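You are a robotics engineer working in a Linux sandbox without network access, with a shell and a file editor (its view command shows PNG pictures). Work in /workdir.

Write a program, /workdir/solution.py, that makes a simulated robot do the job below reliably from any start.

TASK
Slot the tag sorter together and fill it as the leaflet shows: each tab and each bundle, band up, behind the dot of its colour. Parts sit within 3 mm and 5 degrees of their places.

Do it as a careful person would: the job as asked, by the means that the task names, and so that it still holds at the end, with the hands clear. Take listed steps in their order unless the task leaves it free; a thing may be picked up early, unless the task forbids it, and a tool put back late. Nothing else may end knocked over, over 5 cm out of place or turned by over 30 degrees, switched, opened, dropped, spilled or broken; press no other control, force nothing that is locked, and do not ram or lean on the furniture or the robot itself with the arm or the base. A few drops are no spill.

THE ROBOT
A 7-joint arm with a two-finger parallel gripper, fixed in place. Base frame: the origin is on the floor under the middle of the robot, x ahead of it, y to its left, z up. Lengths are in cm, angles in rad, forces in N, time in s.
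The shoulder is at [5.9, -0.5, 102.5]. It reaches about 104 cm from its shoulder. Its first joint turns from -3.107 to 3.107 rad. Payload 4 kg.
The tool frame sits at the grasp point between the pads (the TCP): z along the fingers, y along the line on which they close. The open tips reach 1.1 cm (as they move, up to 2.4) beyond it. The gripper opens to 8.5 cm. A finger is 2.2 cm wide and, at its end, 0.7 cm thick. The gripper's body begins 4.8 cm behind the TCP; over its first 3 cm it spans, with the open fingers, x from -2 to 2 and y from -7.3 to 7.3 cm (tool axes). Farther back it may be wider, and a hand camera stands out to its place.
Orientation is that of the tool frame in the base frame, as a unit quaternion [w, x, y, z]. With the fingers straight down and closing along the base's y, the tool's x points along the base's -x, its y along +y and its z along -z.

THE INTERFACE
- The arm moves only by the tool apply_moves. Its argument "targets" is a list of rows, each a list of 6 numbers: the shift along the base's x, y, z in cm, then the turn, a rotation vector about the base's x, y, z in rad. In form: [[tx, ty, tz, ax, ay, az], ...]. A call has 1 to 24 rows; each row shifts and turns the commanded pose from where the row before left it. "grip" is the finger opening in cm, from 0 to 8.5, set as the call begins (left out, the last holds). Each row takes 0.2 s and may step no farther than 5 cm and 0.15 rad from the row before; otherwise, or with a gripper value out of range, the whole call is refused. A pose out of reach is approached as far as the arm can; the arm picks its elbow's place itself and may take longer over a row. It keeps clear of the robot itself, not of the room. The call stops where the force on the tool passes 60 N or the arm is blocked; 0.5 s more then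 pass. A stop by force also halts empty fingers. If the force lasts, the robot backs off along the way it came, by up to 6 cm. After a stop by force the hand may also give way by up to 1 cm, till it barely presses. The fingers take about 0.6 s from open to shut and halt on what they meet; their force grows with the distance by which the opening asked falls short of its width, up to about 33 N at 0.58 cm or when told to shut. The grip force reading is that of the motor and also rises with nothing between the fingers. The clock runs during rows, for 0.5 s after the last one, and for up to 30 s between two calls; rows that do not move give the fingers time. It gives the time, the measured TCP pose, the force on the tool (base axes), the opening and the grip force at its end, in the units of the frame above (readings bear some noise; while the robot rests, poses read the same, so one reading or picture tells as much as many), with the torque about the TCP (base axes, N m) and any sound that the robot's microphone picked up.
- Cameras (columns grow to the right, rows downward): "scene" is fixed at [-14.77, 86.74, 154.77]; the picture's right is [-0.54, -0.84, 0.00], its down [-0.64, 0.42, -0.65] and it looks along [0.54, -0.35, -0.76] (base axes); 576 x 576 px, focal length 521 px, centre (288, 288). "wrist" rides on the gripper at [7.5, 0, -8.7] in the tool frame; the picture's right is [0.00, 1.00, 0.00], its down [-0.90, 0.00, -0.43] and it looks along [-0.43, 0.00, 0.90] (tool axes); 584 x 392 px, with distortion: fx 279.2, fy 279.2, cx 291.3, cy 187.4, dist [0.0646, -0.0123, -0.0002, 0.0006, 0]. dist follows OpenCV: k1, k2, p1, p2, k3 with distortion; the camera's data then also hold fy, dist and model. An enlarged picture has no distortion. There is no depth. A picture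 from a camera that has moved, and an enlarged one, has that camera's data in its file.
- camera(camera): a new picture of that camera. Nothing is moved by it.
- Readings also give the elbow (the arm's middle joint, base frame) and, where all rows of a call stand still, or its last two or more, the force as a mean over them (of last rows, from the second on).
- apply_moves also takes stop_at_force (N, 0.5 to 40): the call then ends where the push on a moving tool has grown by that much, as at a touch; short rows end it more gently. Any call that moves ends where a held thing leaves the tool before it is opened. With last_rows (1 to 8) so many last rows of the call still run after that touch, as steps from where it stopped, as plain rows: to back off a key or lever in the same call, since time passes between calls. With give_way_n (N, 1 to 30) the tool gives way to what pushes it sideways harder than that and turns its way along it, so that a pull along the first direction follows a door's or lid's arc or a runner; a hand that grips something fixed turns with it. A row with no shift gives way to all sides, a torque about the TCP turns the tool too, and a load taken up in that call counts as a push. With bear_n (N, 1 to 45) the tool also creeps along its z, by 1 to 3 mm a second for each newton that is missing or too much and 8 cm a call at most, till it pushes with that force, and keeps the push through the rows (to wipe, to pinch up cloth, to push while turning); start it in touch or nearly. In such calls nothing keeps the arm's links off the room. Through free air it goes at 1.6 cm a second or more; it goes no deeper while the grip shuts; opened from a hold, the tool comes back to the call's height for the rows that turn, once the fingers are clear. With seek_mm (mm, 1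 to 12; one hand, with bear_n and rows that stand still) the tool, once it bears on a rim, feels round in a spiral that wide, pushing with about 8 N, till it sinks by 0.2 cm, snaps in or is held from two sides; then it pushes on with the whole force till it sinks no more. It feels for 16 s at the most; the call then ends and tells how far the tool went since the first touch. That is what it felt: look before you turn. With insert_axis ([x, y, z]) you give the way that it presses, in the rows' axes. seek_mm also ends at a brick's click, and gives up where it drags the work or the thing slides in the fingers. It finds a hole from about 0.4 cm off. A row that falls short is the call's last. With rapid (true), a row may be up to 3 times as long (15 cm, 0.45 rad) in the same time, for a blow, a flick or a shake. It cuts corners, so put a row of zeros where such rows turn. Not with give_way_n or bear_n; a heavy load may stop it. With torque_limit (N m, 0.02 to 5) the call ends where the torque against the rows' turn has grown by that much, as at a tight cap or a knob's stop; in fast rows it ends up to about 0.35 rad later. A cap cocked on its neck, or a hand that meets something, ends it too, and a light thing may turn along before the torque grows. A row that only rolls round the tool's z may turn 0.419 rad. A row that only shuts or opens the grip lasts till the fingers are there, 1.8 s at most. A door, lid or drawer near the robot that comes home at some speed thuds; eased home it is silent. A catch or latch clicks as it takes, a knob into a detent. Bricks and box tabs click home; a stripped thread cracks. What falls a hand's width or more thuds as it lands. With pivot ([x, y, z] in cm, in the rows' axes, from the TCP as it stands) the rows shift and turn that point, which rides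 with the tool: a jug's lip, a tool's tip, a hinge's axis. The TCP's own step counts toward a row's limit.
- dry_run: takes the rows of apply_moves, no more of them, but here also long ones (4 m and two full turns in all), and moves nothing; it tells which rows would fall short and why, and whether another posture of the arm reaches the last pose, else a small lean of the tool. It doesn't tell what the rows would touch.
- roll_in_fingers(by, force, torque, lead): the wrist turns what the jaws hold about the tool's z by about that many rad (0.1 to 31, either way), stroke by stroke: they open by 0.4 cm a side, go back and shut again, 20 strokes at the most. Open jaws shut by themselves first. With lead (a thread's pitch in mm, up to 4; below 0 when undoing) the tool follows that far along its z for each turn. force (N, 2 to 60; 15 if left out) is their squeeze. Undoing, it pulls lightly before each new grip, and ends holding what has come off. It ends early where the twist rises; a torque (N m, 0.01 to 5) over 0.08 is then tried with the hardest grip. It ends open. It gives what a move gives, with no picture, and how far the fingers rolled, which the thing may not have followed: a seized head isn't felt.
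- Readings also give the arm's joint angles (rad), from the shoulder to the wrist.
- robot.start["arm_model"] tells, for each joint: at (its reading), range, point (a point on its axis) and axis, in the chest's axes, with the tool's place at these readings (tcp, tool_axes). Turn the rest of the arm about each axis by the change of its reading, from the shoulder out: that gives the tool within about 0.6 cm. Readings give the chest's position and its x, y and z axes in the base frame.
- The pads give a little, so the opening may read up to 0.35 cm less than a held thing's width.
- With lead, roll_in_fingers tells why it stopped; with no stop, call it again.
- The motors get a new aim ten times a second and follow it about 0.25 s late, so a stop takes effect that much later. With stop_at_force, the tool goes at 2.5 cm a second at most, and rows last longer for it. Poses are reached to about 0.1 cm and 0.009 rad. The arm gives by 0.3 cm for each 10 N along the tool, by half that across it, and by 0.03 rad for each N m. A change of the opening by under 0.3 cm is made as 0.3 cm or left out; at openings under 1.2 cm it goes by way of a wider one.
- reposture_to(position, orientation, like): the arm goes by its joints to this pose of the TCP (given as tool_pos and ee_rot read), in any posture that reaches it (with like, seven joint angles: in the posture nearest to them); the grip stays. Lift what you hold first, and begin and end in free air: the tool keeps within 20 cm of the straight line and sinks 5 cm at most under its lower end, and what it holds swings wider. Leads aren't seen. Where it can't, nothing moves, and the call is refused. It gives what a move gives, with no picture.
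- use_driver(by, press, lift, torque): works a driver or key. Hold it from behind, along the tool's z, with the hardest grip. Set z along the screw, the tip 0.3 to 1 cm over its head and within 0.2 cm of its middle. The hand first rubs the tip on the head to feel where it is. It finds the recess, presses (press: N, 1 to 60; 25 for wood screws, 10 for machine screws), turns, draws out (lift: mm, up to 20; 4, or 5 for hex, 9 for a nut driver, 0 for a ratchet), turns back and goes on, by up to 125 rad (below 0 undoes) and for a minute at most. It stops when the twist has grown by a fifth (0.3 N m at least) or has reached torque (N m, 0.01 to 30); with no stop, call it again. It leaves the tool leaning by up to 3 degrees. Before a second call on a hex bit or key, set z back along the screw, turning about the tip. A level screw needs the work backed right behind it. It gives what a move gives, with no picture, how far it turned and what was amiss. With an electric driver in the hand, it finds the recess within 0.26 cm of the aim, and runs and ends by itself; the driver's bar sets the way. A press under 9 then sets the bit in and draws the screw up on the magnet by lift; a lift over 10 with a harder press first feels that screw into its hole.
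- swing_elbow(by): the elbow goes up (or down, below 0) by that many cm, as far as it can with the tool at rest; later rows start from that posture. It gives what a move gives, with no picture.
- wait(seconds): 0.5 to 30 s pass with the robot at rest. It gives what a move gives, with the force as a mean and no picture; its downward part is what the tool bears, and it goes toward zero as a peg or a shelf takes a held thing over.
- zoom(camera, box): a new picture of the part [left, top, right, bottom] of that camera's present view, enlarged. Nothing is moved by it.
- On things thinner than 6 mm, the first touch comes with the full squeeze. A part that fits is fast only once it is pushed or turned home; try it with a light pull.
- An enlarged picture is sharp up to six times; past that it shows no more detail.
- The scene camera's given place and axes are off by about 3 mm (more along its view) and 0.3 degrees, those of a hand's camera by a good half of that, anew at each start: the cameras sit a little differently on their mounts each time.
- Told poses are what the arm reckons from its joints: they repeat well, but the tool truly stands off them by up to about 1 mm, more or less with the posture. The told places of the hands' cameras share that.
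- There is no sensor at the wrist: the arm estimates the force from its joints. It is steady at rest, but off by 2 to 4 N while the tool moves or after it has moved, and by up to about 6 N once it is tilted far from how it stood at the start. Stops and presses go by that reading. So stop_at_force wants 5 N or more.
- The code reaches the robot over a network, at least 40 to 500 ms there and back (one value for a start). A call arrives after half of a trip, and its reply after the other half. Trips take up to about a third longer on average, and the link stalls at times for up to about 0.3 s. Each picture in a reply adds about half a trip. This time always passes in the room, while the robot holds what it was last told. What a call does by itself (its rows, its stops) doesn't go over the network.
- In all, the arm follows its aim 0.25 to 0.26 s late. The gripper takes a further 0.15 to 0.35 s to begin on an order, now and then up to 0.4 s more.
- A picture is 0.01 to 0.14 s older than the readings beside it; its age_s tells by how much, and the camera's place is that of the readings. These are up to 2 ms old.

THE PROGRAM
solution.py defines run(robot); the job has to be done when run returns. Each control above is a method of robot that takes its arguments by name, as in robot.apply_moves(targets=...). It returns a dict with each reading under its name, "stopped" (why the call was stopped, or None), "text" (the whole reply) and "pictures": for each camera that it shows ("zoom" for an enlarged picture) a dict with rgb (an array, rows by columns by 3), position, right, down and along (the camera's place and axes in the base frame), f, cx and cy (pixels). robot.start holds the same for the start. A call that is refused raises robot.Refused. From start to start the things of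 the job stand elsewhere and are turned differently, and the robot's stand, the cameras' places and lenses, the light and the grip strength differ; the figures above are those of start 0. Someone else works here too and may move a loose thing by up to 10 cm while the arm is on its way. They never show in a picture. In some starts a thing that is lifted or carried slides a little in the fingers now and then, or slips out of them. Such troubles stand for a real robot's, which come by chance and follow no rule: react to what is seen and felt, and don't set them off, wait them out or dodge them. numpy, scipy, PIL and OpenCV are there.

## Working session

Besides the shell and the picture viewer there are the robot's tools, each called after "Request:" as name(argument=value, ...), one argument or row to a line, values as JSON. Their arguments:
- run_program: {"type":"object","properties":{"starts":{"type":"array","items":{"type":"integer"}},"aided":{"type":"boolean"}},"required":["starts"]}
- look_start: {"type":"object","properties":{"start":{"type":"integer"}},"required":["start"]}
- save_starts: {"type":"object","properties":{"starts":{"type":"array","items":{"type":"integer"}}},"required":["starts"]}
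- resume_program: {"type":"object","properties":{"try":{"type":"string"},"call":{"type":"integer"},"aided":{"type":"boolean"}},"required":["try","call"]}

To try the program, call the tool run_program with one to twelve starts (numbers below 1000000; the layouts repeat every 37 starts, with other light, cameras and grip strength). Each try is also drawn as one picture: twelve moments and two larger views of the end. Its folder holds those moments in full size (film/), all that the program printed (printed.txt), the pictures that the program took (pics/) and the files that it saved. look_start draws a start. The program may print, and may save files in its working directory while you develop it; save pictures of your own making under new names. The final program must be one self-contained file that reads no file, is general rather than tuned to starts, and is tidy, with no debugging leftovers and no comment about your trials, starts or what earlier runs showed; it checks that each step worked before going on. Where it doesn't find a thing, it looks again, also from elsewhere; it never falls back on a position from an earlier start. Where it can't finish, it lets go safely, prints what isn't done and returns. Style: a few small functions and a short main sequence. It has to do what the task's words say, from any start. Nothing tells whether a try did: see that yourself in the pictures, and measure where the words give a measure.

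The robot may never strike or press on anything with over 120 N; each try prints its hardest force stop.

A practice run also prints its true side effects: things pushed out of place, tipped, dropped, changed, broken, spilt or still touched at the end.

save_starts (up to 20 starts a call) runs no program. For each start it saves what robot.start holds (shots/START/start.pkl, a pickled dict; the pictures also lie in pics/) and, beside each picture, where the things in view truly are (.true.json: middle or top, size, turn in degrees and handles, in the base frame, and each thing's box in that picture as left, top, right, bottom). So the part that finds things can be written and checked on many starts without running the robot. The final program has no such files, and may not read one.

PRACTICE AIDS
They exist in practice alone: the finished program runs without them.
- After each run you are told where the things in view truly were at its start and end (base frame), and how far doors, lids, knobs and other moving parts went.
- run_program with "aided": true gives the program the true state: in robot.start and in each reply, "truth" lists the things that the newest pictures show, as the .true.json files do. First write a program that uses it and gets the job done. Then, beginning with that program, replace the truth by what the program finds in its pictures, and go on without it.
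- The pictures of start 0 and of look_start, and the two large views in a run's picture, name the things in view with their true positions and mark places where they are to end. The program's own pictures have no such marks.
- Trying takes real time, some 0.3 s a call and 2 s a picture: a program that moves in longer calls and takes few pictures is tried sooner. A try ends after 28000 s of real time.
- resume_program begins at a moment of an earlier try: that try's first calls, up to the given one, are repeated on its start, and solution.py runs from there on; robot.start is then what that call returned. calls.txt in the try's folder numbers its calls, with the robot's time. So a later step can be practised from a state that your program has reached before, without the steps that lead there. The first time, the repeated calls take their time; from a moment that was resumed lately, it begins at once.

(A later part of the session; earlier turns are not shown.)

```bash
cd /workdir && cat p1_geom.py p2_vision.py
```

```text
"""Slots the tag sorter together and fills it: walls, dividers, tabs, bundles.

Poses are 4x4 matrices, lengths cm. A part's frame sits in the middle of its
top face, x along its length, y through its thickness, z up. The sorter's frame
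sits in the middle of the base's top face, with the dots on its -y side.
"""
import itertools
from contextlib import suppress
from dataclasses import dataclass
from functools import cached_property, lru_cache

import cv2
import numpy as np
from scipy.ndimage import gaussian_filter
from scipy.optimize import least_squares
from scipy.spatial.transform import Rotation

UP = np.array([0.0, 0.0, 1.0])
COLOURS = ("blue", "yellow", "red", "green", "purple")
# Log chroma (red against green, red and green against blue) of what is in view.
CHROMA = {"blue": (-0.45, -0.66), "yellow": (0.16, 0.98), "red": (0.8, 0.48),
          "green": (-0.62, 0.12), "purple": (0.28, -0.42), "wood": (0.2, 0.42),
          "pale": (0.08, 0.29), "grey": (-0.05, 0.06), "cloth": (-0.28, -0.2)}
NEUTRAL = (0.0, 0.08)   # the median chroma of a wide view
FAINT = 0.12        # contrast of a faint edge
PITCH = 6.6         # from pocket to pocket
GROOVE = 1.9        # from the base's middle line to a groove
DOTS = np.array([[PITCH * k, -3.6, 0.0] for k in range(-2, 3)])
BASE_HEIGHT = 1.8
MAT_HEIGHT = 0.6
LOWEST_TABLE = 55
CELL = 0.2          # of the grid on which a fallen part is looked for
TIP = 2.4           # from the TCP to the shut fingertips
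APPROACH = 3.5      # the last stretch to a part, along the fingers
FULLY_OPEN = 8.5
WIDEST = 7.2        # that the fingers can take
WRIST = 30.95       # from the TCP back to the wrist
REACH = 73.2        # from the shoulder to the wrist of the stretched arm
EASY_REACH = 72.0
OUTSTRETCHED = 48   # from the shoulder to a hand that is well clear of the body
TRIES = 12          # at one part, in one round
ROUNDS = 3          # through the leaflet
PATIENCE = 4000     # seconds, after which no new try is begun


class Trouble(Exception):
    """A step did not work out."""


# ---------------------------------------------------------------- geometry

def pose(shift=(0, 0, 0), turn=(0, 0, 0)):
    return frame(shift, Rotation.from_rotvec(np.array(turn, float)).as_matrix())


def frame(origin, axes):
    matrix = np.eye(4)
    matrix[:3, :3], matrix[:3, 3] = axes, origin
    return matrix


def inverse(matrix):
    return frame(-matrix[:3, :3].T @ matrix[:3, 3], matrix[:3, :3].T)


def apply(matrix, points):
    return np.asarray(points, float) @ matrix[:3, :3].T + matrix[:3, 3]


def unit(vector):
    return vector / np.linalg.norm(vector, axis=-1, keepdims=True)


def turn_of(matrix):
    return Rotation.from_matrix(matrix[:3, :3]).as_rotvec()


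def offset(start, end):
    """The three shifts and three turns that lead from one pose to another, in its own axes."""
    between = inverse(start) @ end
    return np.r_[between[:3, 3], turn_of(between)]


def yaw_of(matrix):
    return np.arctan2(matrix[1, 0], matrix[0, 0])


def wrap(angle):
    return (angle + np.pi) % (2 * np.pi) - np.pi


def raised(matrix, height):
    return pose(height * UP) @ matrix


def is_upright(at):
    return at[2, 2] > 0.98


def cheapest_first(items):
    return sorted(items, key=lambda item: item[0])


def best_first(items):
    return cheapest_first(items)[::-1]


def turned_about(matrix, point, turn):
    return pose(point, turn) @ pose(-np.asarray(point)) @ matrix


HERE = np.eye(4)
DOWNWARD = pose(turn=(np.pi, 0, 0))
MOUNT = frame((7.5, 0, -8.7), [[0, -0.9028, -0.43], [1, 0, 0], [0, -0.43, 0.9028]])
CLEAR_RAY = unit(np.array([0, -0.26, 1]))   # of the hand camera: well clear of the fingers


class Shape:
    """A flat part: an outline in x and z, drawn out along y, with its edges as sample points."""

    def __init__(self, length, thickness, height, notches=(), marks=()):
        self.length, self.thickness, self.height = length, thickness, height
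        self.notches = np.array(notches)
        x, y = length / 2, thickness / 2
        outline = [(x, 0), (x, -height), (-x, -height), (-x, 0)]
        for n in notches:
            outline += [(n - 0.43, 0), (n - 0.23, -0.2), (n - 0.23, -2.2),
                        (n + 0.23, -2.2), (n + 0.23, -0.2), (n + 0.43, 0)]
        edges = [((a, -y, b), (a, y, b)) for a, b in outline]
        for (a, b), (c, d) in zip(outline, outline[1:] + outline[:1]):
            edges += [((a, side, b), (c, side, d)) for side in (-y, y)]
        points, tangents, marked = [], [], []
        for index, (start, end) in enumerate(np.array(edges + list(marks), float)):
            size = np.linalg.norm(end - start)
            count = int(2.5 + size / 0.4)
            points += [start + (end - start) * (k + 1) / (count + 1) for k in range(count)]
            tangents += [(end - start) / size] * count
            marked += [index >= len(edges)] * count
        self.points, self.tangents, self.marked = map(np.array, (points, tangents, marked))
        self.foot, self.middle = -height * UP, -height / 2 * UP
        self.half = np.array([x, y, height / 2])
        self.corners = np.array(list(itertools.product((-x, x), (-y, y), (-height, 0))))
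        spots = itertools.product((-0.8, -0.3, 0.3, 0.8), (-0.6, 0.6), np.linspace(-0.85, 0.85, 8))
        self.inside = self.middle + self.half * list(spots)

    def hides(self, at, points, eye, skin=0.02):
        """Which of the points does this shape, standing at `at`, hide from the eye?"""
        start = apply(inverse(at), points)
        ray = apply(inverse(at), eye) - start + 1e-9
        ends = (np.stack([self.corners[0] + skin, self.corners[-1] - skin])[:, None] - start) / ray
        enter, leave = np.maximum(ends.min(0).max(1), 0), ends.max(0).min(1)
        hidden = enter < leave
        if len(self.notches):
            steps = enter + (leave - enter) * np.linspace(0, 1, 9)[:, None]
            x, _, z = (start + steps[..., None] * ray).T
            off = np.abs(x[..., None] - self.notches).min(-1) - skin
            in_notch = (z > -2.2 - skin) & (off < 0.23 + np.maximum(z + 0.2, 0))
            hidden &= ~in_notch.all(1)
        return hidden

    def gaps(self, at, points):
        """How far each point is from this shape, standing at `at`; below zero inside it."""
        beyond = np.abs(apply(inverse(at), points) - self.middle) - self.half
        return np.linalg.norm(np.maximum(beyond, 0), axis=-1) + np.minimum(beyond.max(-1), 0)

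    def distance(self, at, points):
        return self.gaps(at, points).min()


def polyline(points):
    return list(zip(points[:-1], points[1:]))


def ring(centre, radius):
    angles = np.linspace(0, 2 * np.pi, 13)
    return polyline(centre + radius * np.c_[np.cos(angles), np.sin(angles), 0 * angles])


# Beside and behind the mat, where other things may stand; in the sorter's frame as first seen.
SURROUNDINGS = [(Shape(2, 60, 18), pose((x, 0, 16))) for x in (-47, 47)]
SURROUNDINGS.append((Shape(92, 2, 18), pose((0, 28, 16))))
BASE = Shape(39, 9.6, BASE_HEIGHT, marks=[edge for dot in DOTS for edge in ring(dot, 0.69)])
# One finger, in blocks: shape, gap to the pad's face, distance back from the tip.
FINGER = ((Shape(2.2, 0.75, 3.8), 0.0, 0.0), (Shape(2.4, 1.7, 6), 0.1, 1.1),
          (Shape(3.4, 3.1, 4), 0.1, 3.4))
# The palm, the wrist and the camera: shape, and the middle of its front in the tool's frame.
PALM = (Shape(4, 14, 4), (0, 0, -4.0))
WRIST_BLOCKS = ((Shape(8.8, 8.8, 28), pose((0, 0, -7.8))), (Shape(8, 11, 4), pose((6, 0, -7.4))))
PAD = np.array([(x, 0, -z) for x in np.arange(-1.05, 1.1, 0.1) for z in np.arange(0.05, 3, 0.1)])


def tip_at(opening):
    """How far the fingertips reach beyond the TCP: they draw back as they open."""
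    return TIP - 1.3 * ((opening - 1) / 7.5) ** 2


def gripper_at(tool, opening):
    """The fingers and the palm, as (shape, pose)."""
    tip, half = tip_at(opening), opening / 2
    fingers = [(shape, (0, side * (half + gap + shape.thickness / 2), tip - back))
               for shape, gap, back in FINGER for side in (-1, 1)]
    return [(shape, frame(apply(tool, at), tool[:3, :3])) for shape, at in (*fingers, PALM)]


def hand_at(tool, opening):
    return gripper_at(tool, opening) + [(shape, tool @ at) for shape, at in WRIST_BLOCKS]


def top_grasp(at, depth, pitch):
    """The tool with its fingertips that far down a part, leaning by `pitch` along the part."""
    return at @ pose(-depth * UP, (0, pitch, 0)) @ DOWNWARD @ pose(-TIP * UP)


def bottom(blocks):
    return min(apply(at, shape.corners)[:, 2].min() for shape, at in blocks)


def room(blocks, others):
    """How near two lists of (shape, pose) come to each other; below zero where they overlap."""
    def reach(these, those):
        points = np.vstack([apply(at, shape.points) for shape, at in those])
        return min(shape.distance(at, points) for shape, at in these)

    return min(reach(blocks, others), reach(others, blocks))


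def is_clear(point, blocks, margin):
    return all(shape.distance(at, [point]) > margin for shape, at in blocks)


@dataclass(frozen=True)
class Kind:
    name: str
    shape: Shape
    stand: Shape        # the rack or rail that it waits in
    coloured: float     # how far down from its top it is coloured
    depth: float        # how far down it the fingertips go
    opening: float      # of the fingers, round it
    entry: float        # how far it goes into its seat
    nudges: tuple       # shifts in its x and y to try when it jams


SLOT = np.array([(-0.23, 0), (-0.23, 1), (0.23, 1), (0.23, 0)])
DIVIDER_SLOTS = [edge for x in (-GROOVE, GROOVE) for y in (-0.2, 0.2)
                 for edge in polyline([(x + a, y, 2.15 * b - 5.6) for a, b in SLOT])]
TAB_SLOT = polyline([(x, x / 1.5 * a, 1.4 * b - 3.2) for x in (-1.5, 1.5) for a, b in SLOT]
                    + [(-1.5, 0.23, -3.2)])
TAB_FACES = np.mgrid[-1.2:1.2:19j, -0.43:0.43:2j, -2.8:-0.4:19j].reshape(3, -1).T
BAND = polyline([(2.75 * a, b, -1.5) for a, b in ((1, 1), (1, -1), (-1, -1), (-1, 1), (1, 1))])

WALL = Kind("wall", Shape(36, 0.4, 5, notches=PITCH * np.arange(-2.5, 3)), Shape(29, 1.4, 1.2),
            coloured=0, depth=2.2, opening=2.0, entry=0.8,
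            nudges=((0, 0.1), (0, -0.1), (0.15, 0), (-0.15, 0)))
DIVIDER = Kind("divider", Shape(7, 0.4, 5.6, marks=DIVIDER_SLOTS), Shape(7, 1.4, 1.2),
               coloured=0, depth=1.9, opening=2.0, entry=4.2,
               nudges=((0.12, 0), (-0.12, 0), (0.24, 0.1), (-0.24, -0.1), (0, 0.2), (0, -0.2)))
TAB = Kind("tab", Shape(3, 0.84, 3.2, marks=TAB_SLOT), Shape(15, 0.4, 1.8),
           coloured=3.3, depth=1.6, opening=2.2, entry=1.4,
           nudges=((0, 0.1), (0, -0.1), (0, 0.2), (0, -0.2)))
BUNDLE = Kind("bundle", Shape(5.5, 2, 9, marks=BAND), Shape(5.5, 2.9, 1.6),
              coloured=1.5, depth=2.2, opening=3.4, entry=6.0,
              nudges=((0.25, 0), (-0.25, 0), (0, 0.3), (0, -0.3)))


@dataclass(eq=False)
class Part:
    kind: Kind
    place: np.ndarray       # where it belongs, in the sorter's frame
    colour: str = ""
    at: np.ndarray = None   # where it was last seen
    near: np.ndarray = None     # a point near which it has fallen or been put down
    seated: bool = False
    stuck: bool = False     # the last try at standing it up has failed

    def __str__(self):
        return f"{self.colour} {self.kind.name}".strip()

    @property
    def body(self):
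        return self.kind.shape, self.at

    @property
    def middle(self):
        return apply(self.at, self.kind.shape.middle)


@dataclass
class Grasp:
    hold: np.ndarray    # the part's pose in the tool's frame
    width: float        # of the part between the pads
    opening: float
    slack: float = 0    # how much wider it is if the pads fail to turn it square

    def lowest(self, tool):
        return bottom(hand_at(tool, self.width))


@lru_cache
def pinches(shape):
    """All ways to hold the shape between the pads: (area they touch, its pose, its width)."""
    found = []
    for axis, side, angle in itertools.product(range(3), (0, np.pi), np.arange(24) * np.pi / 12):
        width = 2 * shape.half[axis]
        turned = (pose(turn=(0, angle, 0)) @ pose(turn=side * UP)
                  @ frame(0, np.roll(np.eye(3), 1 - axis, 0)) @ pose(-shape.middle))
        for x, z in itertools.product(range(-3, 4), np.arange(-2.4, 3.7, 0.2)):
            hold = pose((x, 0, tip_at(width) + z)) @ turned
            area = (shape.gaps(hold, PAD + tip_at(width) * UP) < 0).sum() / 100
            if width < WIDEST and area > 0.3 and apply(hold, shape.corners)[:, 2].min() > -3.4:
                found.append((area, hold, width))
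    return found


@lru_cache
def rests(shape):
    """The shape on a table at the origin: upright, or on either face with its top towards -y."""
    flat = pose(shape.thickness / 2 * UP, (np.pi / 2, 0, 0)) @ pose(-shape.middle)
    return pose(-shape.foot), flat, flat @ pose(turn=np.pi * UP)


def leaflet(order):
    """The parts and their places, step by step, for dots in this order of colours."""
    pockets = list(zip(DOTS[:, 0], order))
    return [[Part(WALL, pose((0, y, 4.2))) for y in (-GROOVE, GROOVE)],
            [Part(DIVIDER, pose((x, 0, 5.6), np.pi / 2 * UP)) for x in WALL.shape.notches],
            [Part(TAB, pose((x, -GROOVE, 6.0)), colour) for x, colour in pockets],
            [Part(BUNDLE, pose((x, 0, 9.0)), colour) for x, colour in pockets]]


# ------------------------------------------------------------------ seeing

def camera_pose(picture):
    axes = np.array([picture[key] for key in ("right", "down", "along")], float).T
    return frame(picture["position"], Rotation.from_matrix(axes).as_matrix())


class View:
    """An undistorted picture with its camera's pose and the fingers that stand in it."""

    def __init__(self, picture, camera, fingers=(), cast=None):
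        self.rgb = np.asarray(picture["rgb"], np.float32)
        self.camera = camera
        self.focal, self.centre = picture["f"], np.array([picture["cx"], picture["cy"]]) - 0.5
        self.size = np.array(self.rgb.shape[1::-1])
        self.fingers = list(fingers)
        logs = np.log(cv2.GaussianBlur(self.rgb, (0, 0), 0.7) + 8)
        red, green, blue = logs.transpose(2, 0, 1)
        self.light = logs.mean(2)
        chroma = np.dstack([red - green, (red + green) / 2 - blue])
        self.cast = np.median(chroma, axis=(0, 1)) - NEUTRAL if cast is None else cast
        self.chroma = chroma - np.float32(self.cast)
        self.smooth = np.sqrt(cv2.GaussianBlur(self.rgb, (0, 0), 1.0) + 8)

    def pixels(self, local):
        return self.centre + self.focal * local[..., :2] / np.maximum(local[..., 2:], 0.1)

    def project(self, points):
        return self.pixels(apply(inverse(self.camera), points))

    def rays(self, pixels):
        flat = (np.atleast_2d(pixels) - self.centre) / self.focal
        return np.c_[flat, np.ones(len(flat))] @ self.camera[:3, :3].T

    def shows(self, points, blockers=(), margin=5):
        pixels = self.project(points)
< truncated lines 366-477 >
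..., as (view, dot, pixel)."""
    found = []
    for view in views:
        for colour, pixel in find_dots(view):
            dot = DOTS[order.index(colour)]
            towards = apply(at, dot) - view.camera[:3, 3]
            rim = apply(at, [start for start, _ in ring(dot, 0.9)])
            if (np.linalg.norm(np.cross(towards, unit(view.rays(pixel)[0]))) < slack
                    and view.shows(rim).all()):
                found.append((view, dot, pixel))
    return found


def calibrate(views, at, order):
    """How the hand camera sits on its mount, and the sorter's pose, from the dots."""
    sightings = dot_sightings(views, at, order, 1.5)
    if len(sightings) < 2 * len(views):
        raise Trouble("too few dots were seen to measure the base")

    def unpack(x):
        return pose(x[:3], x[3:6]), at @ pose(x[6:9], x[9] * UP)

    def errors(x):
        fix, base = unpack(x)
        misses = []
        for view, dot, pixel in sightings:
            local = apply(inverse(view.camera @ fix) @ base, dot)
            misses += list((view.pixels(local) - pixel) * local[2] / view.focal / 0.03)
        return np.r_[misses, x[:3] / 0.2, x[3:6] / 0.004]

    return unpack(least_squares(errors, np.zeros(10), loss="soft_l1", x_scale="jac").x)


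class Outline:
    """The edge points of some shapes, fixed in one frame, as far as one view shows them."""

    def __init__(self, view, pieces, at, blockers, floor):
        self.view = view
        points = np.vstack([apply(place, shape.points) for shape, place in pieces])
        tangents = np.vstack([shape.tangents @ place[:3, :3].T for shape, place in pieces])
        world = apply(at, points)
        seen = view.shows(world, [*blockers, *((shape, at @ place) for shape, place in pieces)])
        seen &= world[:, 2] > floor
        along = view.project(apply(at, points + 0.01 * tangents)) - view.project(world)
        self.points, self.normals = points[seen], unit(along[seen] + 1e-9) @ [[0, 1], [-1, 0]]
        self.marked = np.hstack([shape.marked for shape, _ in pieces])[seen]

    def motion(self, at):
        """The points in the camera's frame, and how they go with six small moves of `at`."""
        local = inverse(self.view.camera) @ at
        moves = [np.broadcast_to(axis, self.points.shape) for axis in np.eye(3)]
        moves += [np.cross(axis, self.points) for axis in np.eye(3)]
        return apply(local, self.points), np.array(moves) @ local[:3, :3].T

    def rates(self, at):
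        """Pixels, and the pixels that each point goes across its edge for each of the moves."""
        points, moves = self.motion(at)
        pixels = self.view.pixels(points)
        shifts = (self.view.pixels(points + 1e-4 * moves) - pixels) / 1e-4
        return pixels, (shifts * self.normals).sum(2).T

    def scores(self, at, trials, weights):
        """For each trial move, how much of the outline lies on edges of its direction."""
        maps = self.view.edge_maps
        directions = np.arctan2(*self.normals.T[::-1]) / np.pi
        bins = np.round(directions * len(maps)).astype(int) % len(maps)
        points, moves = self.motion(at)
        totals = []
        for some in np.array_split(trials, len(trials) // 500 + 1):
            pixels = self.view.pixels(points + np.tensordot(some, moves, 1))
            x, y = np.clip(pixels + 0.5, 0, self.view.size - 1).astype(int).transpose(2, 0, 1)
            totals.append(maps[bins, y, x] @ weights)
        return np.concatenate(totals)

    def misses(self, pixels, width):
        """How far across each point the strongest near edge lies, and its strength (0 to 1)."""
        steps = np.arange(-width - 1, width + 1.01, 0.25)
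        line = sample(self.view.smooth, pixels[:, None] + steps[:, None] * self.normals[:, None])
        edge = np.linalg.norm(line[:, 6:] - line[:, :-6], axis=2) / 1.5
        peaks = (edge[:, 1:-1] >= edge[:, 2:]) & (edge[:, 1:-1] > edge[:, :-2])
        strength = peaks * edge[:, 1:-1] / (edge[:, 1:-1] + FAINT)
        steps = steps[4:-4]
        best = (strength * (1 - 0.3 * (steps / width) ** 2)).argmax(1)
        return steps[best], strength[np.arange(len(best)), best]


def say_of(rates, span):
    """Weights that give each free move the same say, however few points show it."""
    scaled = rates * span
    say = np.sum(scaled @ np.linalg.inv(scaled.T @ scaled + 50 * np.eye(6)) * scaled, axis=1)
    return say / max(say.sum(), 1e-9)


def search(outlines, at, span, spread):
    """The pose within `span` of `at` that lays the outlines best on edges."""
    rates = [outline.rates(at)[1] for outline in outlines]
    weights = np.split(say_of(np.vstack(rates), span), np.cumsum([len(r) for r in rates])[:-1])
    counts = span * np.percentile(np.abs(np.vstack(rates)), 97, axis=0) / 1.5
    while np.prod(2 * np.ceil(counts) + 1) > 30000:
        counts /= 1.1
    trials = np.array(list(itertools.product(
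        *(np.linspace(-s, s, 2 * int(np.ceil(n)) + 1) for s, n in zip(span, counts)))))
    scores = sum(outline.scores(at, trials, w) for outline, w in zip(outlines, weights))
    best = trials[(scores - 0.01 * ((trials / spread) ** 2).sum(1)).argmax()]
    return at @ pose(best[:3], best[3:])


def fit(pieces, start, views, span, spread, blockers=(), floor=0):
    """Lays the edges of `pieces`, fixed in a frame near `start`, on the edges in the views.

    `span` is how far to search and `spread` how far off `start` is expected to
    be, as three shifts and three turns in its frame. Returns the frame's pose
    and the share of the outline that lies on edges.
    """
    def outlines(at):
        found = [Outline(view, pieces, at, blockers, floor) for view in views]
        return [outline for outline in found if len(outline.points) > 10]

    span, spread, seen = np.array(span, float), np.array(spread, float), outlines(start)
    at = search(seen, start, span, spread) if seen else start
    seen = outlines(at)
    if not seen:
        return start, 0.0
    for width in (4, 3, 2, 2, 2):
        pixels, rates = zip(*(outline.rates(at) for outline in seen))
        miss, strength = np.hstack([o.misses(p, width) for o, p in zip(seen, pixels)])
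        rates, moved, step = np.vstack(rates), offset(start, at), np.zeros(6)
        for _ in range(4):
            weights = strength ** 2 / (1 + ((miss - rates @ step) / (0.4 * width)) ** 2) ** 2 / 2
            step = np.linalg.solve(rates.T * weights @ rates + np.diag(spread ** -2),
                                   rates.T * weights @ miss - moved / spread ** 2)
        at = at @ pose(step[:3], step[3:])
    return at, say_of(rates, span) @ ((strength > 0.4) & (np.abs(miss) < 1.6))


def patches(views, names, centre, level, shape):
    """Poses of patches like the top of `shape`, on the plane `level` over `centre`.

    The views vote on where they see the colours `names` on that plane: what
    stands higher or lower shifts from view to view and drops out.
    """
    cell = 0.125
    x, y = np.meshgrid(np.arange(-52, 52, cell), np.arange(-28, 28, cell))
    grid = apply(centre, np.dstack([x, y, np.full_like(x, level - 0.2)]))
    votes, voters = np.zeros((2, *x.shape))
    for view in views:
        pixels = view.project(grid)
        seen = sample(view.free, pixels) > 0.99
        mask = cv2.dilate(np.float32(sum(view.masks[name] for name in names)), np.ones((3, 3)))
        votes += seen * sample(mask, pixels)
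        voters += seen
    widest = shape.thickness + 2.2
    disc = cv2.getStructuringElement(cv2.MORPH_ELLIPSE, (int(widest / cell) | 1,) * 2)
    for share in (0.95, 0.8, 0.6):
        agreed = np.uint8((voters >= 2) & (votes >= share * voters))
        agreed = cv2.morphologyEx(agreed, cv2.MORPH_CLOSE, np.ones((4, 4)))
        agreed = cv2.morphologyEx(agreed, cv2.MORPH_TOPHAT, disc)
        for contour in cv2.findContours(agreed, cv2.RETR_EXTERNAL, cv2.CHAIN_APPROX_SIMPLE)[0]:
            middle, size, angle = cv2.minAreaRect(contour)
            width, length = cell * np.sort(size)
            if abs(length - shape.length) < 1 + shape.length / 8 and width < widest:
                yaw = np.radians(angle + 90 * (size[1] > size[0]))
                middle = np.array(middle) * cell + (x[0, 0], y[0, 0])
                yield centre @ pose((*middle, level), yaw * UP)


def has_colour(part, at, view):
    """Whether the view shows the part's colour along its top, were it at `at`."""
    top = apply(at, np.outer(np.linspace(-1, 1, 9), (1.2, 0, 0)))
    return sample(view.mask(part.colour), view.project(top)).mean() > 0.3


# ---------------------------------------------------- seeing a fallen part

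def evidence(part, views, grid, solids):
    """How well each point of the grid suits an edge of the part, its wood and its colour."""
    total = 0
    for view in views:
        layers = np.dstack([view.edge_maps.max(0), view.mask(), view.mask(part.colour), view.free])
        layers = cv2.GaussianBlur(layers, (0, 0), 0.7) * view.free[..., None]
        total = total + sample(layers, view.project(grid.reshape(-1, *grid.shape[2:])))
    total = total.reshape(*grid.shape[:3], 4).transpose(3, 0, 1, 2)
    edges, wood, colour = (total[:3] / np.maximum(total[3], 3)) ** 2
    gaps = grid[..., 2] - grid[0, 0, 0, 2] - 0.3
    for shape, at in solids:
        if shape.distance(at, grid[::8, ::8, ::8]) < 3:
            gaps = np.minimum(gaps, shape.gaps(at, grid))
    edges = 2 * edges * (gaps > 0.2)
    marks = np.stack([edges + gaussian_filter(edges, 1.5), wood, colour])
    marks += 4 * np.minimum(gaps + 0.1, 0)
    marks[:, [0, -1]] = marks[:, :, [0, -1]] = marks[..., -1] = 0
    return marks


def swarm(part, marks, rng):
    """Poses in the grid of `marks`, likeliest first: random ones climb, and the worst drop out."""
    shape = part.kind.shape
    rim = shape.points[::len(shape.points) // 48]
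    points = np.float32(np.vstack([rim, shape.inside]) - shape.middle) / CELL
    layer = np.r_[np.zeros(len(rim), int), 1 + (shape.inside[:, 2] > -part.kind.coloured)]

    def score(middles, turns):
        cells = middles[:, None] + points @ np.float32(turns.as_matrix()).transpose(0, 2, 1)
        cells = np.clip(np.int32(cells + 0.5), 0, np.array(marks.shape[1:]) - 1)
        return marks[(layer, *cells.transpose(2, 0, 1))] @ (1 / np.bincount(layer)[layer])

    seeds = np.argwhere(marks[layer.max()] > 0.6)
    if not len(seeds):
        return []
    turns = Rotation.from_quat(rng.normal(size=(40000, 4)))
    middles = rng.choice(seeds, 40000) - turns.apply(points[layer == layer.max()].mean(0))
    scores = score(middles, turns)
    for _ in range(120):
        strides = rng.choice([1, 0.4, 0.15], (len(middles), 1))
        shift, turn = strides * rng.normal(size=(2, *middles.shape))
        moved = middles + shift / CELL, Rotation.from_rotvec(0.35 * turn) * turns
        both = np.stack([scores, score(*moved)])
        best = np.argsort(-both.max(0))[:max(int(0.93 * len(scores)), 1500)]
        which = both.argmax(0)[best], best
        middles, scores = np.stack([middles, moved[0]])[which], both[which]
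        turns = Rotation.from_quat(np.stack([turns.as_quat(), moved[1].as_quat()])[which])
    return [frame(CELL * middle, axes) @ pose(-shape.middle)
            for middle, axes in zip(middles, turns.as_matrix())]


def colour_share(part, at, views, solids):
    """How much of the part, were it at `at`, shows its own colours, in its band or below it."""
    body, hits = part.kind.shape.inside, {}
    banded = body[:, 2] > -part.kind.coloured
    for view, band in itertools.product(views, set(banded)):
        points = apply(at, body[banded == band])
        suits = np.maximum(view.mask(part.colour), view.mask() * (not band))
        hits.setdefault(band, [0]).extend(
            sample(suits, view.project(points))[0][view.shows(points, solids)])
    return min(map(np.mean, hits.values()))


def marks_share(shape, at, views, solids):
    """How clearly the views show the shape's slots or band where they would be at `at`."""
    strengths = [0.4] * 10
    for view in views:
        outline = Outline(view, [(shape, HERE)], at, solids, 0)
        if outline.marked.any():
            strength = outline.misses(view.project(apply(at, outline.points)), 1.5)[1]
            strengths += list(strength[outline.marked])
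    return np.mean(strengths)


def number_height(at, views, solids):
    """How high the ink lies on a tab's faces, were it at `at`: its number is near its top."""
    points, heights = apply(at, TAB_FACES), [0] * 20
    for view in views:
        seen = view.shows(points, [*solids, (TAB.shape, at)])
        if seen.sum() > 150:
            light = sample(view.light, view.project(points[seen]))[0]
            inked = np.abs(light - np.median(light)) > 0.4
            heights += list(TAB_FACES[seen][inked, 2] + TAB.shape.height / 2)
    return np.mean(heights)


def colour_doubt(part, at, views, solids):
    """What to take off a fit's quality for a part that shows too little of its colours."""
    return max(0.7 - colour_share(part, at, views, solids), 0) / 2


def fit_freely(part, guess, views, solids):
    """Lays the part on the edges near `guess`, in any attitude. Returns its quality and pose."""
    shape = part.kind.shape
    span, spread = np.repeat([0.15, 0.15 / shape.half.max()], 3), np.repeat([1, 0.3], 3)
    if part.kind is WALL:       # it looks much the same all along
        guess, _ = fit([(shape, HERE)], guess, views, (14, 0.1, 0.1, 0, 0, 0), 14 * spread, solids)
    at, quality = fit([(shape, HERE)], guess, views, span, spread, solids)
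    return quality - colour_doubt(part, at, views, solids), at


def best_way_up(part, guess, views, solids):
    """The same, trying each end of the part as its top."""
    def likeness(found):
        quality, at = found
        number = number_height(at, views, solids) if part.kind is TAB else 0
        return quality + marks_share(part.kind.shape, at, views, solids) + number

    turns = np.arange(0, 4, 1 if part.kind is TAB else 2) * np.pi / 2
    flips = [turned_about(HERE, part.kind.shape.middle, (0, turn, 0)) for turn in turns]
    return max((fit_freely(part, guess @ flip, views, solids) for flip in flips), key=likeness)


def find_fallen(part, views, centre, solids, rng):
    """The best fits of the part, lying any way round, within 13 cm of a pose on the mat."""
    corner = centre @ pose((-13, -13, -MAT_HEIGHT - 0.4))
    grid = apply(corner, CELL * np.indices((130, 130, 58)).transpose(1, 2, 3, 0))
    shape, guesses = part.kind.shape, []
    for at in swarm(part, evidence(part, views, grid, solids), rng):
        at = corner @ at
        if len(guesses) < 25 and all(shape.gaps(other, apply(at, shape.corners)).max() > 0.6
                                     for other in guesses):
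            guesses.append(at)
    fits = best_first(fit_freely(part, guess, views, solids) for guess in guesses)
    return best_first(best_way_up(part, at, views, solids) for _, at in fits[:3])
```

```bash
cd /workdir && cat p3_arm.py p4_scene.py
```

```text
# ----------------------------------------------------------------- the arm

def rows_of(path):
    return np.array([[*(b - a)[:3, 3], *turn_of(b @ inverse(a))]
                     for a, b in zip(path, path[1:])]).tolist()


class Arm:
    """Moves the tool to poses and takes pictures with the hand camera."""

    def __init__(self, robot):
        self.robot, self.reading = robot, robot.start
        self.aim = self.tool        # the commanded pose, which the rows start from
        self.shoulder = np.add(robot.start["chest position"], robot.start["arm_model"]["point"][1])
        self.lens = robot.start["pictures"]["wrist"]
        self.mount, self.cast = MOUNT, None
        # The held shape, its pose in the tool's frame and its width between the pads.
        self.load, self.hold, self.width = None, None, 0

    @property
    def tool(self):
        axes = Rotation.from_quat(np.roll(self.reading["ee_rot"], -1)).as_matrix()
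        return frame(self.reading["tool_pos"], axes)

    @property
    def lowest(self):
        """The held part's foot, or else the fingertips, in the tool's frame."""
        return apply(self.hold, self.load.foot) if self.load else TIP * UP

    def azimuth(self, point):
        return np.arctan2(*(point - self.shoulder)[1::-1])

    def outward(self):
        return unit((self.aim[:3, 3] - self.shoulder) * (1, 1, 0))

    def neutral(self, point):
        """The tool at that point, straight down, with the wrist untwisted."""
        return pose(point, self.azimuth(point) * UP) @ DOWNWARD

    def twist(self, tool):
        return np.linalg.norm(offset(self.neutral(tool[:3, 3]), tool)[3:])

    def heading(self, tool):
        """The tool's yaw, counted on from where the arm points."""
        azimuth = self.azimuth(tool[:3, 3])
        return azimuth + wrap(yaw_of(tool) - azimuth)

    def stretch(self, tool):
        return np.linalg.norm(apply(tool, -WRIST * UP) - self.shoulder)

    def leaned(self, tool, limit=EASY_REACH, about=None):
        """The pose, leaned towards the robot as far as it takes to reach it."""
        about = apply(tool, self.lowest) if about is None else about
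        axis = unit(np.cross(about - self.shoulder, UP))
        for _ in range(240):
            if self.stretch(tool) <= limit:
                return tool
            tool = turned_about(tool, about, 0.004 * axis)
        raise Trouble("out of reach")

    def path_to(self, goal, step=3.3):
        """Poses from the aim to `goal` that take the lowest point along a straight line."""
        start, end = apply(self.aim, self.lowest), apply(goal, self.lowest)
        turn = turn_of(goal @ inverse(self.aim))
        if turn[2] * (self.heading(goal) - self.heading(self.aim)) < -4:
            turn -= 2 * np.pi * unit(turn)      # the short way round would overwind the wrist
        count = int(max(np.linalg.norm(end - start) / step, np.linalg.norm(turn) / 0.12)) + 1
        path = [pose(share * (end - start)) @ turned_about(self.aim, start, share * turn)
                for share in np.arange(1, count + 1) / count]
        return [self.aim] + [self.leaned(tool, REACH) for tool in path]

    def run_rows(self, path, **options):
        """Sends the path. Tells whether the tool went all the way."""
        for first in range(0, len(path) - 1, 24):
            rows = rows_of(path[first:first + 25])
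            self.reading = self.robot.apply_moves(targets=rows, **options)
            if self.reading["stopped"] or "out of reach" in self.reading["text"]:
                self.aim = self.tool
                return False
        error = offset(path[-1], self.tool)
        if np.linalg.norm(error[:3]) < 0.25 and np.linalg.norm(error[3:]) < 0.015:
            self.aim = path[-1] @ pose(error[:3] / 4, error[3:] / 4)
        else:       # pressing on something, the tool stays behind its aim
            self.aim = path[-1] if "stop_at_force" in options else self.tool
        return True

    def reaches(self, path):
        """Could the tool go along this path?"""
        reply = self.robot.dry_run(targets=rows_of([self.aim, *path]))
        return "would fall short" not in reply["text"]

    def check_hold(self):
        if self.load and self.reading["grip_width"] < self.width - 0.25:
            self.load = None
            raise Trouble("it slipped out of the fingers")

    def move(self, goal, step=3.3, **options):
        """Goes to `goal` through free air."""
        for _ in range(3):
            arrived = self.run_rows(self.path_to(goal, step), **options)
            self.check_hold()
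            if arrived:
                return
            stopped = self.reading["stopped"]
            if stopped and "robot's body" in stopped:
                self.feel(self.leaned(pose(6 * self.outward() + UP) @ self.aim), 10)
            elif stopped and "left the tool" not in stopped:
                raise Trouble(f"the arm was stopped: {stopped}")
        raise Trouble("the arm does not get there")

    def rise(self, height):
        """Lifts the lowest point of the hand, or of what it holds, straight up to `height`."""
        missing = height - apply(self.aim, self.lowest)[2]
        if missing > 0.3:
            self.move(self.leaned(raised(self.aim, missing)))

    def untwist(self):
        """Turns the wrist to the middle of its range, out where the arm is clear of the body."""
        missing = OUTSTRETCHED - (self.aim[:3, 3] - self.shoulder) @ self.outward()
        self.move(self.leaned(pose(max(missing, 0) * self.outward()) @ self.aim), grip=TAB.opening)
        twist = self.reading["joint angles"][6]
        for _ in range(2):
            self.move(turned_about(self.aim, self.aim[:3, 3], -twist / 2 * UP))

    def unwind(self, work):
        """If the empty arm has wound itself up, takes it to its plain posture high over `work`."""
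        _, _, roll, _, _, bend, _ = self.reading["joint angles"]
        if self.load or (bend > -0.1 and abs(roll) < 1.7):
            return
        azimuth, height = self.azimuth(work), work[2] + 30
        post = pose((*self.shoulder[:2], height), azimuth * UP)
        goal = self.neutral(apply(post, (OUTSTRETCHED, 0, 0)))
        self.run_rows(self.path_to(raised(self.aim, max(height - self.aim[2, 3], 0))))
        with suppress(self.robot.Refused):
            self.reading = self.robot.reposture_to(
                position=goal[:3, 3].tolist(), like=[azimuth, 0.5, 0, 1.5, 0, 1.2, 0],
                orientation=np.roll(Rotation.from_matrix(goal[:3, :3]).as_quat(), 1).tolist())
        self.aim = self.tool

    def follow(self, path, force):
        """Goes slowly along `path`. Tells whether it touched something on the way."""
        arrived = self.run_rows([self.aim, *path], stop_at_force=force)
        self.check_hold()
        if arrived and np.linalg.norm(offset(self.aim, self.tool)[:3]) > 0.25:
            self.move(self.tool)
            return True
        return not arrived

    def feel(self, goal, force, step=0.45):
        return self.follow(self.path_to(goal, step)[1:], force)

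    def trim(self, goal):
        """Takes out what the last move to `goal` has missed it by."""
        for _ in range(2):
            error = offset(self.tool, goal)
            if np.abs(error[:2]).max() < 0.06 and np.abs(error[3:]).max() < 0.005:
                return
            self.aim = self.tool
            self.move(goal)

    def grip(self, opening):
        self.reading = self.robot.apply_moves(targets=[[0.0] * 6], grip=opening)

    def look(self, points=None):
        """A view of the hand camera, enlarged round `points` if there are any."""
        self.reading = self.robot.wait(seconds=0.5)
        size = np.array(self.lens["rgb"].shape[1::-1], float)
        middle, half = size / 2, size / 2
        if points is not None:
            local = apply(inverse(self.tool @ self.mount), points)
            centre = self.lens["cx"], self.lens["cy"]
            pixels = centre + self.lens["f"] * local[:, :2] / local[:, 2:]
            low, high = np.clip([pixels.min(0) - 30, pixels.max(0) + 30], 0, size)
            half = half * max(1 / 3, *((high - low) / size))
            middle = np.clip((low + high) / 2, half, size - half)
        reply = self.robot.zoom(camera="wrist", box=np.r_[middle - half, middle + half].tolist())
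        fingers = gripper_at(self.tool, self.reading["grip_width"])
        return View(reply["pictures"]["zoom"], self.tool @ self.mount, fingers, self.cast)

    def viewpoint(self, target, yaw, distance, tilt=(0, 0, 0), floor=0):
        """A tool pose over `floor` that shows `target`, turned by `tilt` from upright."""
        upright = pose(turn=yaw * UP) @ DOWNWARD
        for back in np.arange(distance, distance + 30):
            tool = pose(target - apply(upright @ self.mount, back * CLEAR_RAY)) @ upright
            tool = self.leaned(turned_about(tool, target, tilt), about=target)
            if min(apply(tool, self.lowest)[2], bottom(hand_at(tool, 0)) + 0.5) >= floor:
                break
        return tool



# --------------------------------------------------------------- the scene

class Scene:
    """Where the sorter and its parts are, and the ways to find that out."""

    def __init__(self, robot):
        self.robot, self.arm = robot, Arm(robot)
        self.sorter, self.order, self.steps = None, None, []
        self.mat = None     # the mat's top, under the base as it was first seen
        self.stands = []    # racks, rail and surroundings, as (shape, pose)
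        self.rng = np.random.default_rng(0)

    @property
    def parts(self):
        return [part for step in self.steps for part in step]

    @property
    def overhead(self):
        """A height that is clear of all parts, wherever they stand."""
        return self.sorter[2, 3] + BUNDLE.shape.height + 1.5

    @property
    def ahead(self):
        return self.arm.azimuth(self.sorter[:3, 3])

    def facing(self, at):
        """The pose of a part, or that turned half round, as the wrist can best take it."""
        behind = abs(wrap(yaw_of(at) - self.ahead - np.pi / 6)) > np.pi / 2
        return at @ pose(turn=np.pi * behind * UP)

    def goal(self, part):
        return self.facing(self.sorter @ part.place)

    def solids(self, but=()):
        """The base and the parts with a known place, as (shape, pose)."""
        return [(BASE, self.sorter)] + [
            (part.kind.shape, self.goal(part) if part.seated else part.at) for part in self.parts
            if part not in but and (part.seated or part.at is not None)]

    def floor(self, part):
        """The height of the mat, or of the table if the part has fallen beside the mat."""
        beside = bottom([part.body]) < self.mat[2, 3] - MAT_HEIGHT / 2
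        return self.mat[2, 3] - MAT_HEIGHT * beside

    def view(self, target, yaw, distance, tilt=(0, 0, 0), points=None):
        """Takes the hand camera over all that stands about, and looks at `target`."""
        arm = self.arm
        floor = self.overhead + (6 if arm.load else 0)
        arm.rise(floor)
        arm.unwind(self.sorter[:3, 3])
        goal = arm.viewpoint(target, yaw, distance, tilt, floor)
        arm.run_rows(arm.path_to(goal))     # a view from short of it will do as well
        arm.check_hold()
        return arm.look(points)

    # -- finding the sorter

    def lookouts(self):
        """Wide views from the hand: first where the scene camera sees the base, then all round."""
        arm = self.arm
        picture = self.robot.camera(camera="scene")["pictures"]["scene"]
        hint = find_row(View(picture, camera_pose(picture)))
        level = self.robot.start["tool_pos"][2] - TIP
        if hint:
            target, tilt = apply(hint[0], DOTS[2]), 0.25 * hint[0][:3, 0]
            arm.move(arm.viewpoint(target, arm.azimuth(target), 34, tilt, level - 5))
            yield arm.look()
        first = arm.azimuth(arm.tool[:3, 3])
        for azimuth in first + 0.6 * np.array([0, -1, -2, -3, -2, -1, 0, 1, 2, 3, 2, 1, 0]):
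            if abs(azimuth) < 2.4:
                post = pose((*arm.shoulder[:2], level + 6), azimuth * UP)
                arm.move(post @ pose((OUTSTRETCHED, 0, 0), (0, -0.5, 0)) @ DOWNWARD)
                yield arm.look()

    def find_sorter(self):
        """Finds the base by its dots; returns the view that showed it."""
        for view in self.lookouts():
            found = find_row(view)
            if found:
                self.sorter, self.order = found
                return view
        raise Trouble("the base is not to be found")

    def survey(self):
        """Finds the sorter, measures the hand camera against its dots and looks for the parts."""
        arm = self.arm
        arm.untwist()
        views = [self.find_sorter()]
        wood = views[0].project(apply(self.sorter, DOTS * (1, 0, 0)))
        arm.cast = views[0].cast + np.median(sample(views[0].chroma, wood)[0], 0) - CHROMA["wood"]
        dots, along = apply(self.sorter, DOTS), self.sorter[:3, 0]
        views += [self.view(dots[2], self.ahead + turn * np.pi / 2, distance, tilt * along, dots)
                  for turn, distance, tilt in
                  ((-1, 34, 0), (-1, 22, 0.3), (0, 22, -0.15), (1, 22, 0.3), (1, 34, 0))]
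        wide = self.wide_views()
        fix, self.sorter = calibrate(views + wide, self.sorter, self.order)
        arm.mount = arm.mount @ fix
        for view in wide:
            view.camera = view.camera @ fix
        self.steps = leaflet(self.order)
        self.find_parts(wide)
        self.map_stands()

    def map_stands(self):
        """Notes the racks and the rail, which are where the parts are waiting."""
        self.mat = raised(self.sorter, -BASE_HEIGHT)
        self.stands = [(shape, self.sorter @ at) for shape, at in SURROUNDINGS]
        for part in (part for part in self.parts if part.at is not None):
            top, stand = part.at[2, 3] - self.mat[2, 3], part.kind.stand
            if part.kind is not TAB or top > TAB.shape.height + 0.2:
                self.stands.append((stand, raised(part.at, stand.height - top)))

    def track(self, views, held=()):
        """Measures the sorter anew. Tells whether it is still about where it was."""
        walls = [part for part in self.steps[0] if part.seated]
        pieces = [(BASE, HERE)] + [(WALL.shape, part.place) for part in walls]
        at, quality = fit(pieces, self.sorter, views, (0.5, 0.5, 0, 0, 0, 0.012),
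                          (0.3, 0.3, 0.001, 1e-4, 1e-4, 0.006), [*self.solids(walls)[1:], *held])
        if quality < 0.72:
            return False
        self.sorter = at
        return True

    def regain(self):
        """Finds the sorter again after it has been moved."""
        old = self.sorter
        for tilt, distance in ((0.35, 28), (0.15, 36), (0.45, 36)):
            views = [self.view(apply(old, DOTS[k]), self.ahead, distance, tilt * old[:3, 0])
                     for k in (0, 2, 4)]
            found = find_again(views, self.order, old[2, 3])
            if found is not None:
                self.sorter = found
                if self.track(views):
                    return
                self.sorter = old
        raise Trouble("the sorter does not look as it should")

    # -- finding the parts

    def views_round(self, point, slant=1.0, points=None):
        """Views of a place from all sides; from the robot's side no lower than the wrist bends."""
        azimuth = self.arm.azimuth(point)
        axes = pose(turn=azimuth * UP)[:3, :2]
        stations = ((-1, 0.4, -0.1), (-1, 0.2, -0.5), (0, 0, -0.25),
                    (1, -0.2, -0.5), (1, -0.4, -0.1), (0, 0, 0.25))
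        return [self.view(point, azimuth + turn, 27,
                          axes @ (slant * roll, max(slant * pitch, -0.5)), points)
                for turn, roll, pitch in stations]

    def wide_views(self, shift=0):
        """Views of all the mat, before and behind the sorter."""
        places = [(x, -5) for x in (-35, -12, 12, 35)] + [(x, 7) for x in (30, 10, -10, -30)]
        return [self.view(apply(self.sorter, (x, y + np.sign(y) * shift, 0)), self.ahead,
                          32 + shift, -y / 32 * self.sorter[:3, 0]) for x, y in places]

    def find_parts(self, views):
        """Gives each loose part the place where the views show it standing, if they do."""
        for part in self.parts:
            part.at = None
        for kind in (BUNDLE, WALL, DIVIDER, TAB):
            loose = [part for part in self.parts if part.kind is kind and not part.seated]
            for colour in dict.fromkeys(part.colour for part in loose):
                wanted = [part for part in loose if part.colour == colour]
                found = self.candidates(wanted[0], views)[:len(wanted)]
                found.sort(key=lambda at: np.linalg.norm(at[:3, 3] - self.arm.shoulder))
                for part, at in zip(wanted, found):
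                    part.at = self.facing(at)

    def candidates(self, part, views):
        """Poses where something like this part stands, the likeliest first."""
        shape, solids, found = part.kind.shape, self.solids(), []
        rail = 0.25 * (part.kind is TAB)    # a tab stands on the mat or sits on a rail
        names = [part.colour] if part.colour else ["wood", "pale", *COLOURS]
        span = (0.9, 0.7, rail, 0, 0, 0.6 / shape.length)
        spread = (1, 1, 0.02 + rail, 0.005, 0.005, 0.3)

        def is_new(at):
            return is_clear(apply(at, shape.middle), solids, 0.6)

        level = shape.height - BASE_HEIGHT + rail
        for guess in filter(is_new, patches(views, names, self.sorter, level, shape)):
            at, quality = fit([(shape, HERE)], guess, views, span, spread, solids,
                              self.sorter[2, 3] - 0.5)
            if quality > 0.76 and is_new(at):
                found.append((quality - colour_doubt(part, at, views, solids), at))
                solids.append((shape, at))
        return [at for _, at in best_first(found)]

    def measure(self, part, guess, rise=0.3):
        """The part's pose from two close views, or None if it is not near `guess`."""
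        shape, top, yaw = part.kind.shape, guess[:3, 3], yaw_of(guess)
        towards = guess[:3, 0] * np.sign(np.cross(guess[:3, 0], UP) @ (self.arm.shoulder - top))
        upright = self.arm.viewpoint(top, yaw, 18, floor=self.overhead)
        lean = max(upright[:3, 2] @ np.cross(UP, towards), 0)
        points = apply(guess, np.clip(shape.corners, -9, 9))
        views = [self.view(top, yaw, 18, tilt * towards, points) for tilt in (lean + 0.35, 0)]
        rest = self.solids([part]), self.sorter[2, 3] - 0.5
        at, _ = fit([(shape, HERE)], guess, views, (0.7, 0.6, rise, 0, 0, 0.4 / shape.length),
                    (1, 1, 1, 0.02, 0.002, 0.3), *rest)
        at, quality = fit([(shape, HERE)], at, views, (0.08, 0.08, 0.08, 0.1, 0.016, 0),
                          (0.2, 0.2, 0.2, 0.06, shape.length / 4000, 0.05), *rest)
        return at if quality > 0.68 and has_colour(part, at, views[-1]) else None

    def hunt(self, part, point):
        """The part's pose, however it has fallen, or None if it is not near the point."""
        solids = self.solids([part])
        centre = self.mat @ pose(apply(inverse(self.mat), point) * (1, 1, 0))
        views = self.views_round(apply(centre, UP))
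        for quality, at in find_fallen(part, views, centre, solids, self.rng):
            corners = apply(at, part.kind.shape.corners)
            if quality > (0.7 if part.colour else 0.79) and is_clear(corners.mean(0), solids, 0.15):
                views += self.views_round(corners.mean(0), 1.5, corners)
                quality, at = best_way_up(part, at, views, solids)
                return self.facing(at) if quality > 0.68 else None
        return None

    def sightings(self, part):
        """Ever wider searches for the part; each gives its pose, or None."""
        last, near = part.at, part.near
        if near is not None:
            yield self.hunt(part, near)
        if last is not None:
            yield self.measure(part, last)
            near = last[:3, 3] if near is None else near
            yield self.hunt(part, last[:3, 3])
        for shift in (0, 5):
            views = self.wide_views(shift)
            if not self.track(views):
                self.regain()
            self.find_parts(views)
            if part.at is not None:
                yield self.measure(part, part.at)
        places = apply(self.mat, list(itertools.product(range(-36, 37, 18), (-7, 11), [0])))
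        for place in sorted(places, key=lambda p: 0 if near is None else np.linalg.norm(p - near)):
            yield self.hunt(part, place)

    def locate(self, part):
        part.at = next((at for at in self.sightings(part) if at is not None), None)
        if part.at is None:
            raise Trouble(f"the {part} is not to be found")
        part.seated = self.sits(part, part.at)
        if part.near is not None or not is_upright(part.at):
            part.near = part.middle

    # -- checking

    def sits(self, part, at):
        middle = pose(part.kind.shape.middle)
        error = offset(self.goal(part) @ middle, at @ middle)
        return np.linalg.norm(error[:3]) < 0.25 and np.linalg.norm(error[3:]) < 0.07

    def confirm(self, part, views):
        """Sees whether the part is in its place, with a closer look if the views leave a doubt."""
        goal, half_way = self.goal(part), part.kind.entry / 2
        at, quality = fit([(part.kind.shape, HERE)], goal, views, (0.3, 0.3, 0, 0, 0, 0),
                          (0.3, 0.3, 0.02, 0.01, 0.005, 0.03), self.solids([part]))
        if quality < 0.7 or np.linalg.norm(offset(goal, at)[:3]) > 0.18:
            at = self.measure(part, goal)
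            if at is None:
                at = self.measure(part, raised(goal, half_way), half_way + 0.3)
        part.at, part.seated = at, at is not None and self.sits(part, at)

    def inspect(self, part):
        yaw, tilt = yaw_of(self.goal(part)), 0.4 * self.sorter[:3, 0]
        views = [self.view(self.goal(part)[:3, 3] - 2 * UP, yaw, 20, tilt)]
        if not self.track(views, [(part.kind.shape, self.goal(part))]):
            self.regain()
        self.confirm(part, views)

    def inspect_all(self):
        views = [self.view(apply(self.sorter, (x, 0, 4)), self.ahead, 26, tilt * self.sorter[:3, 0])
                 for x, tilt in ((-11, 0.45), (0, 0.45), (11, 0.45), (11, 0), (0, 0), (-11, 0))]
        if not self.track(views):
            self.regain()
        for part in self.parts:
            self.confirm(part, views)
```

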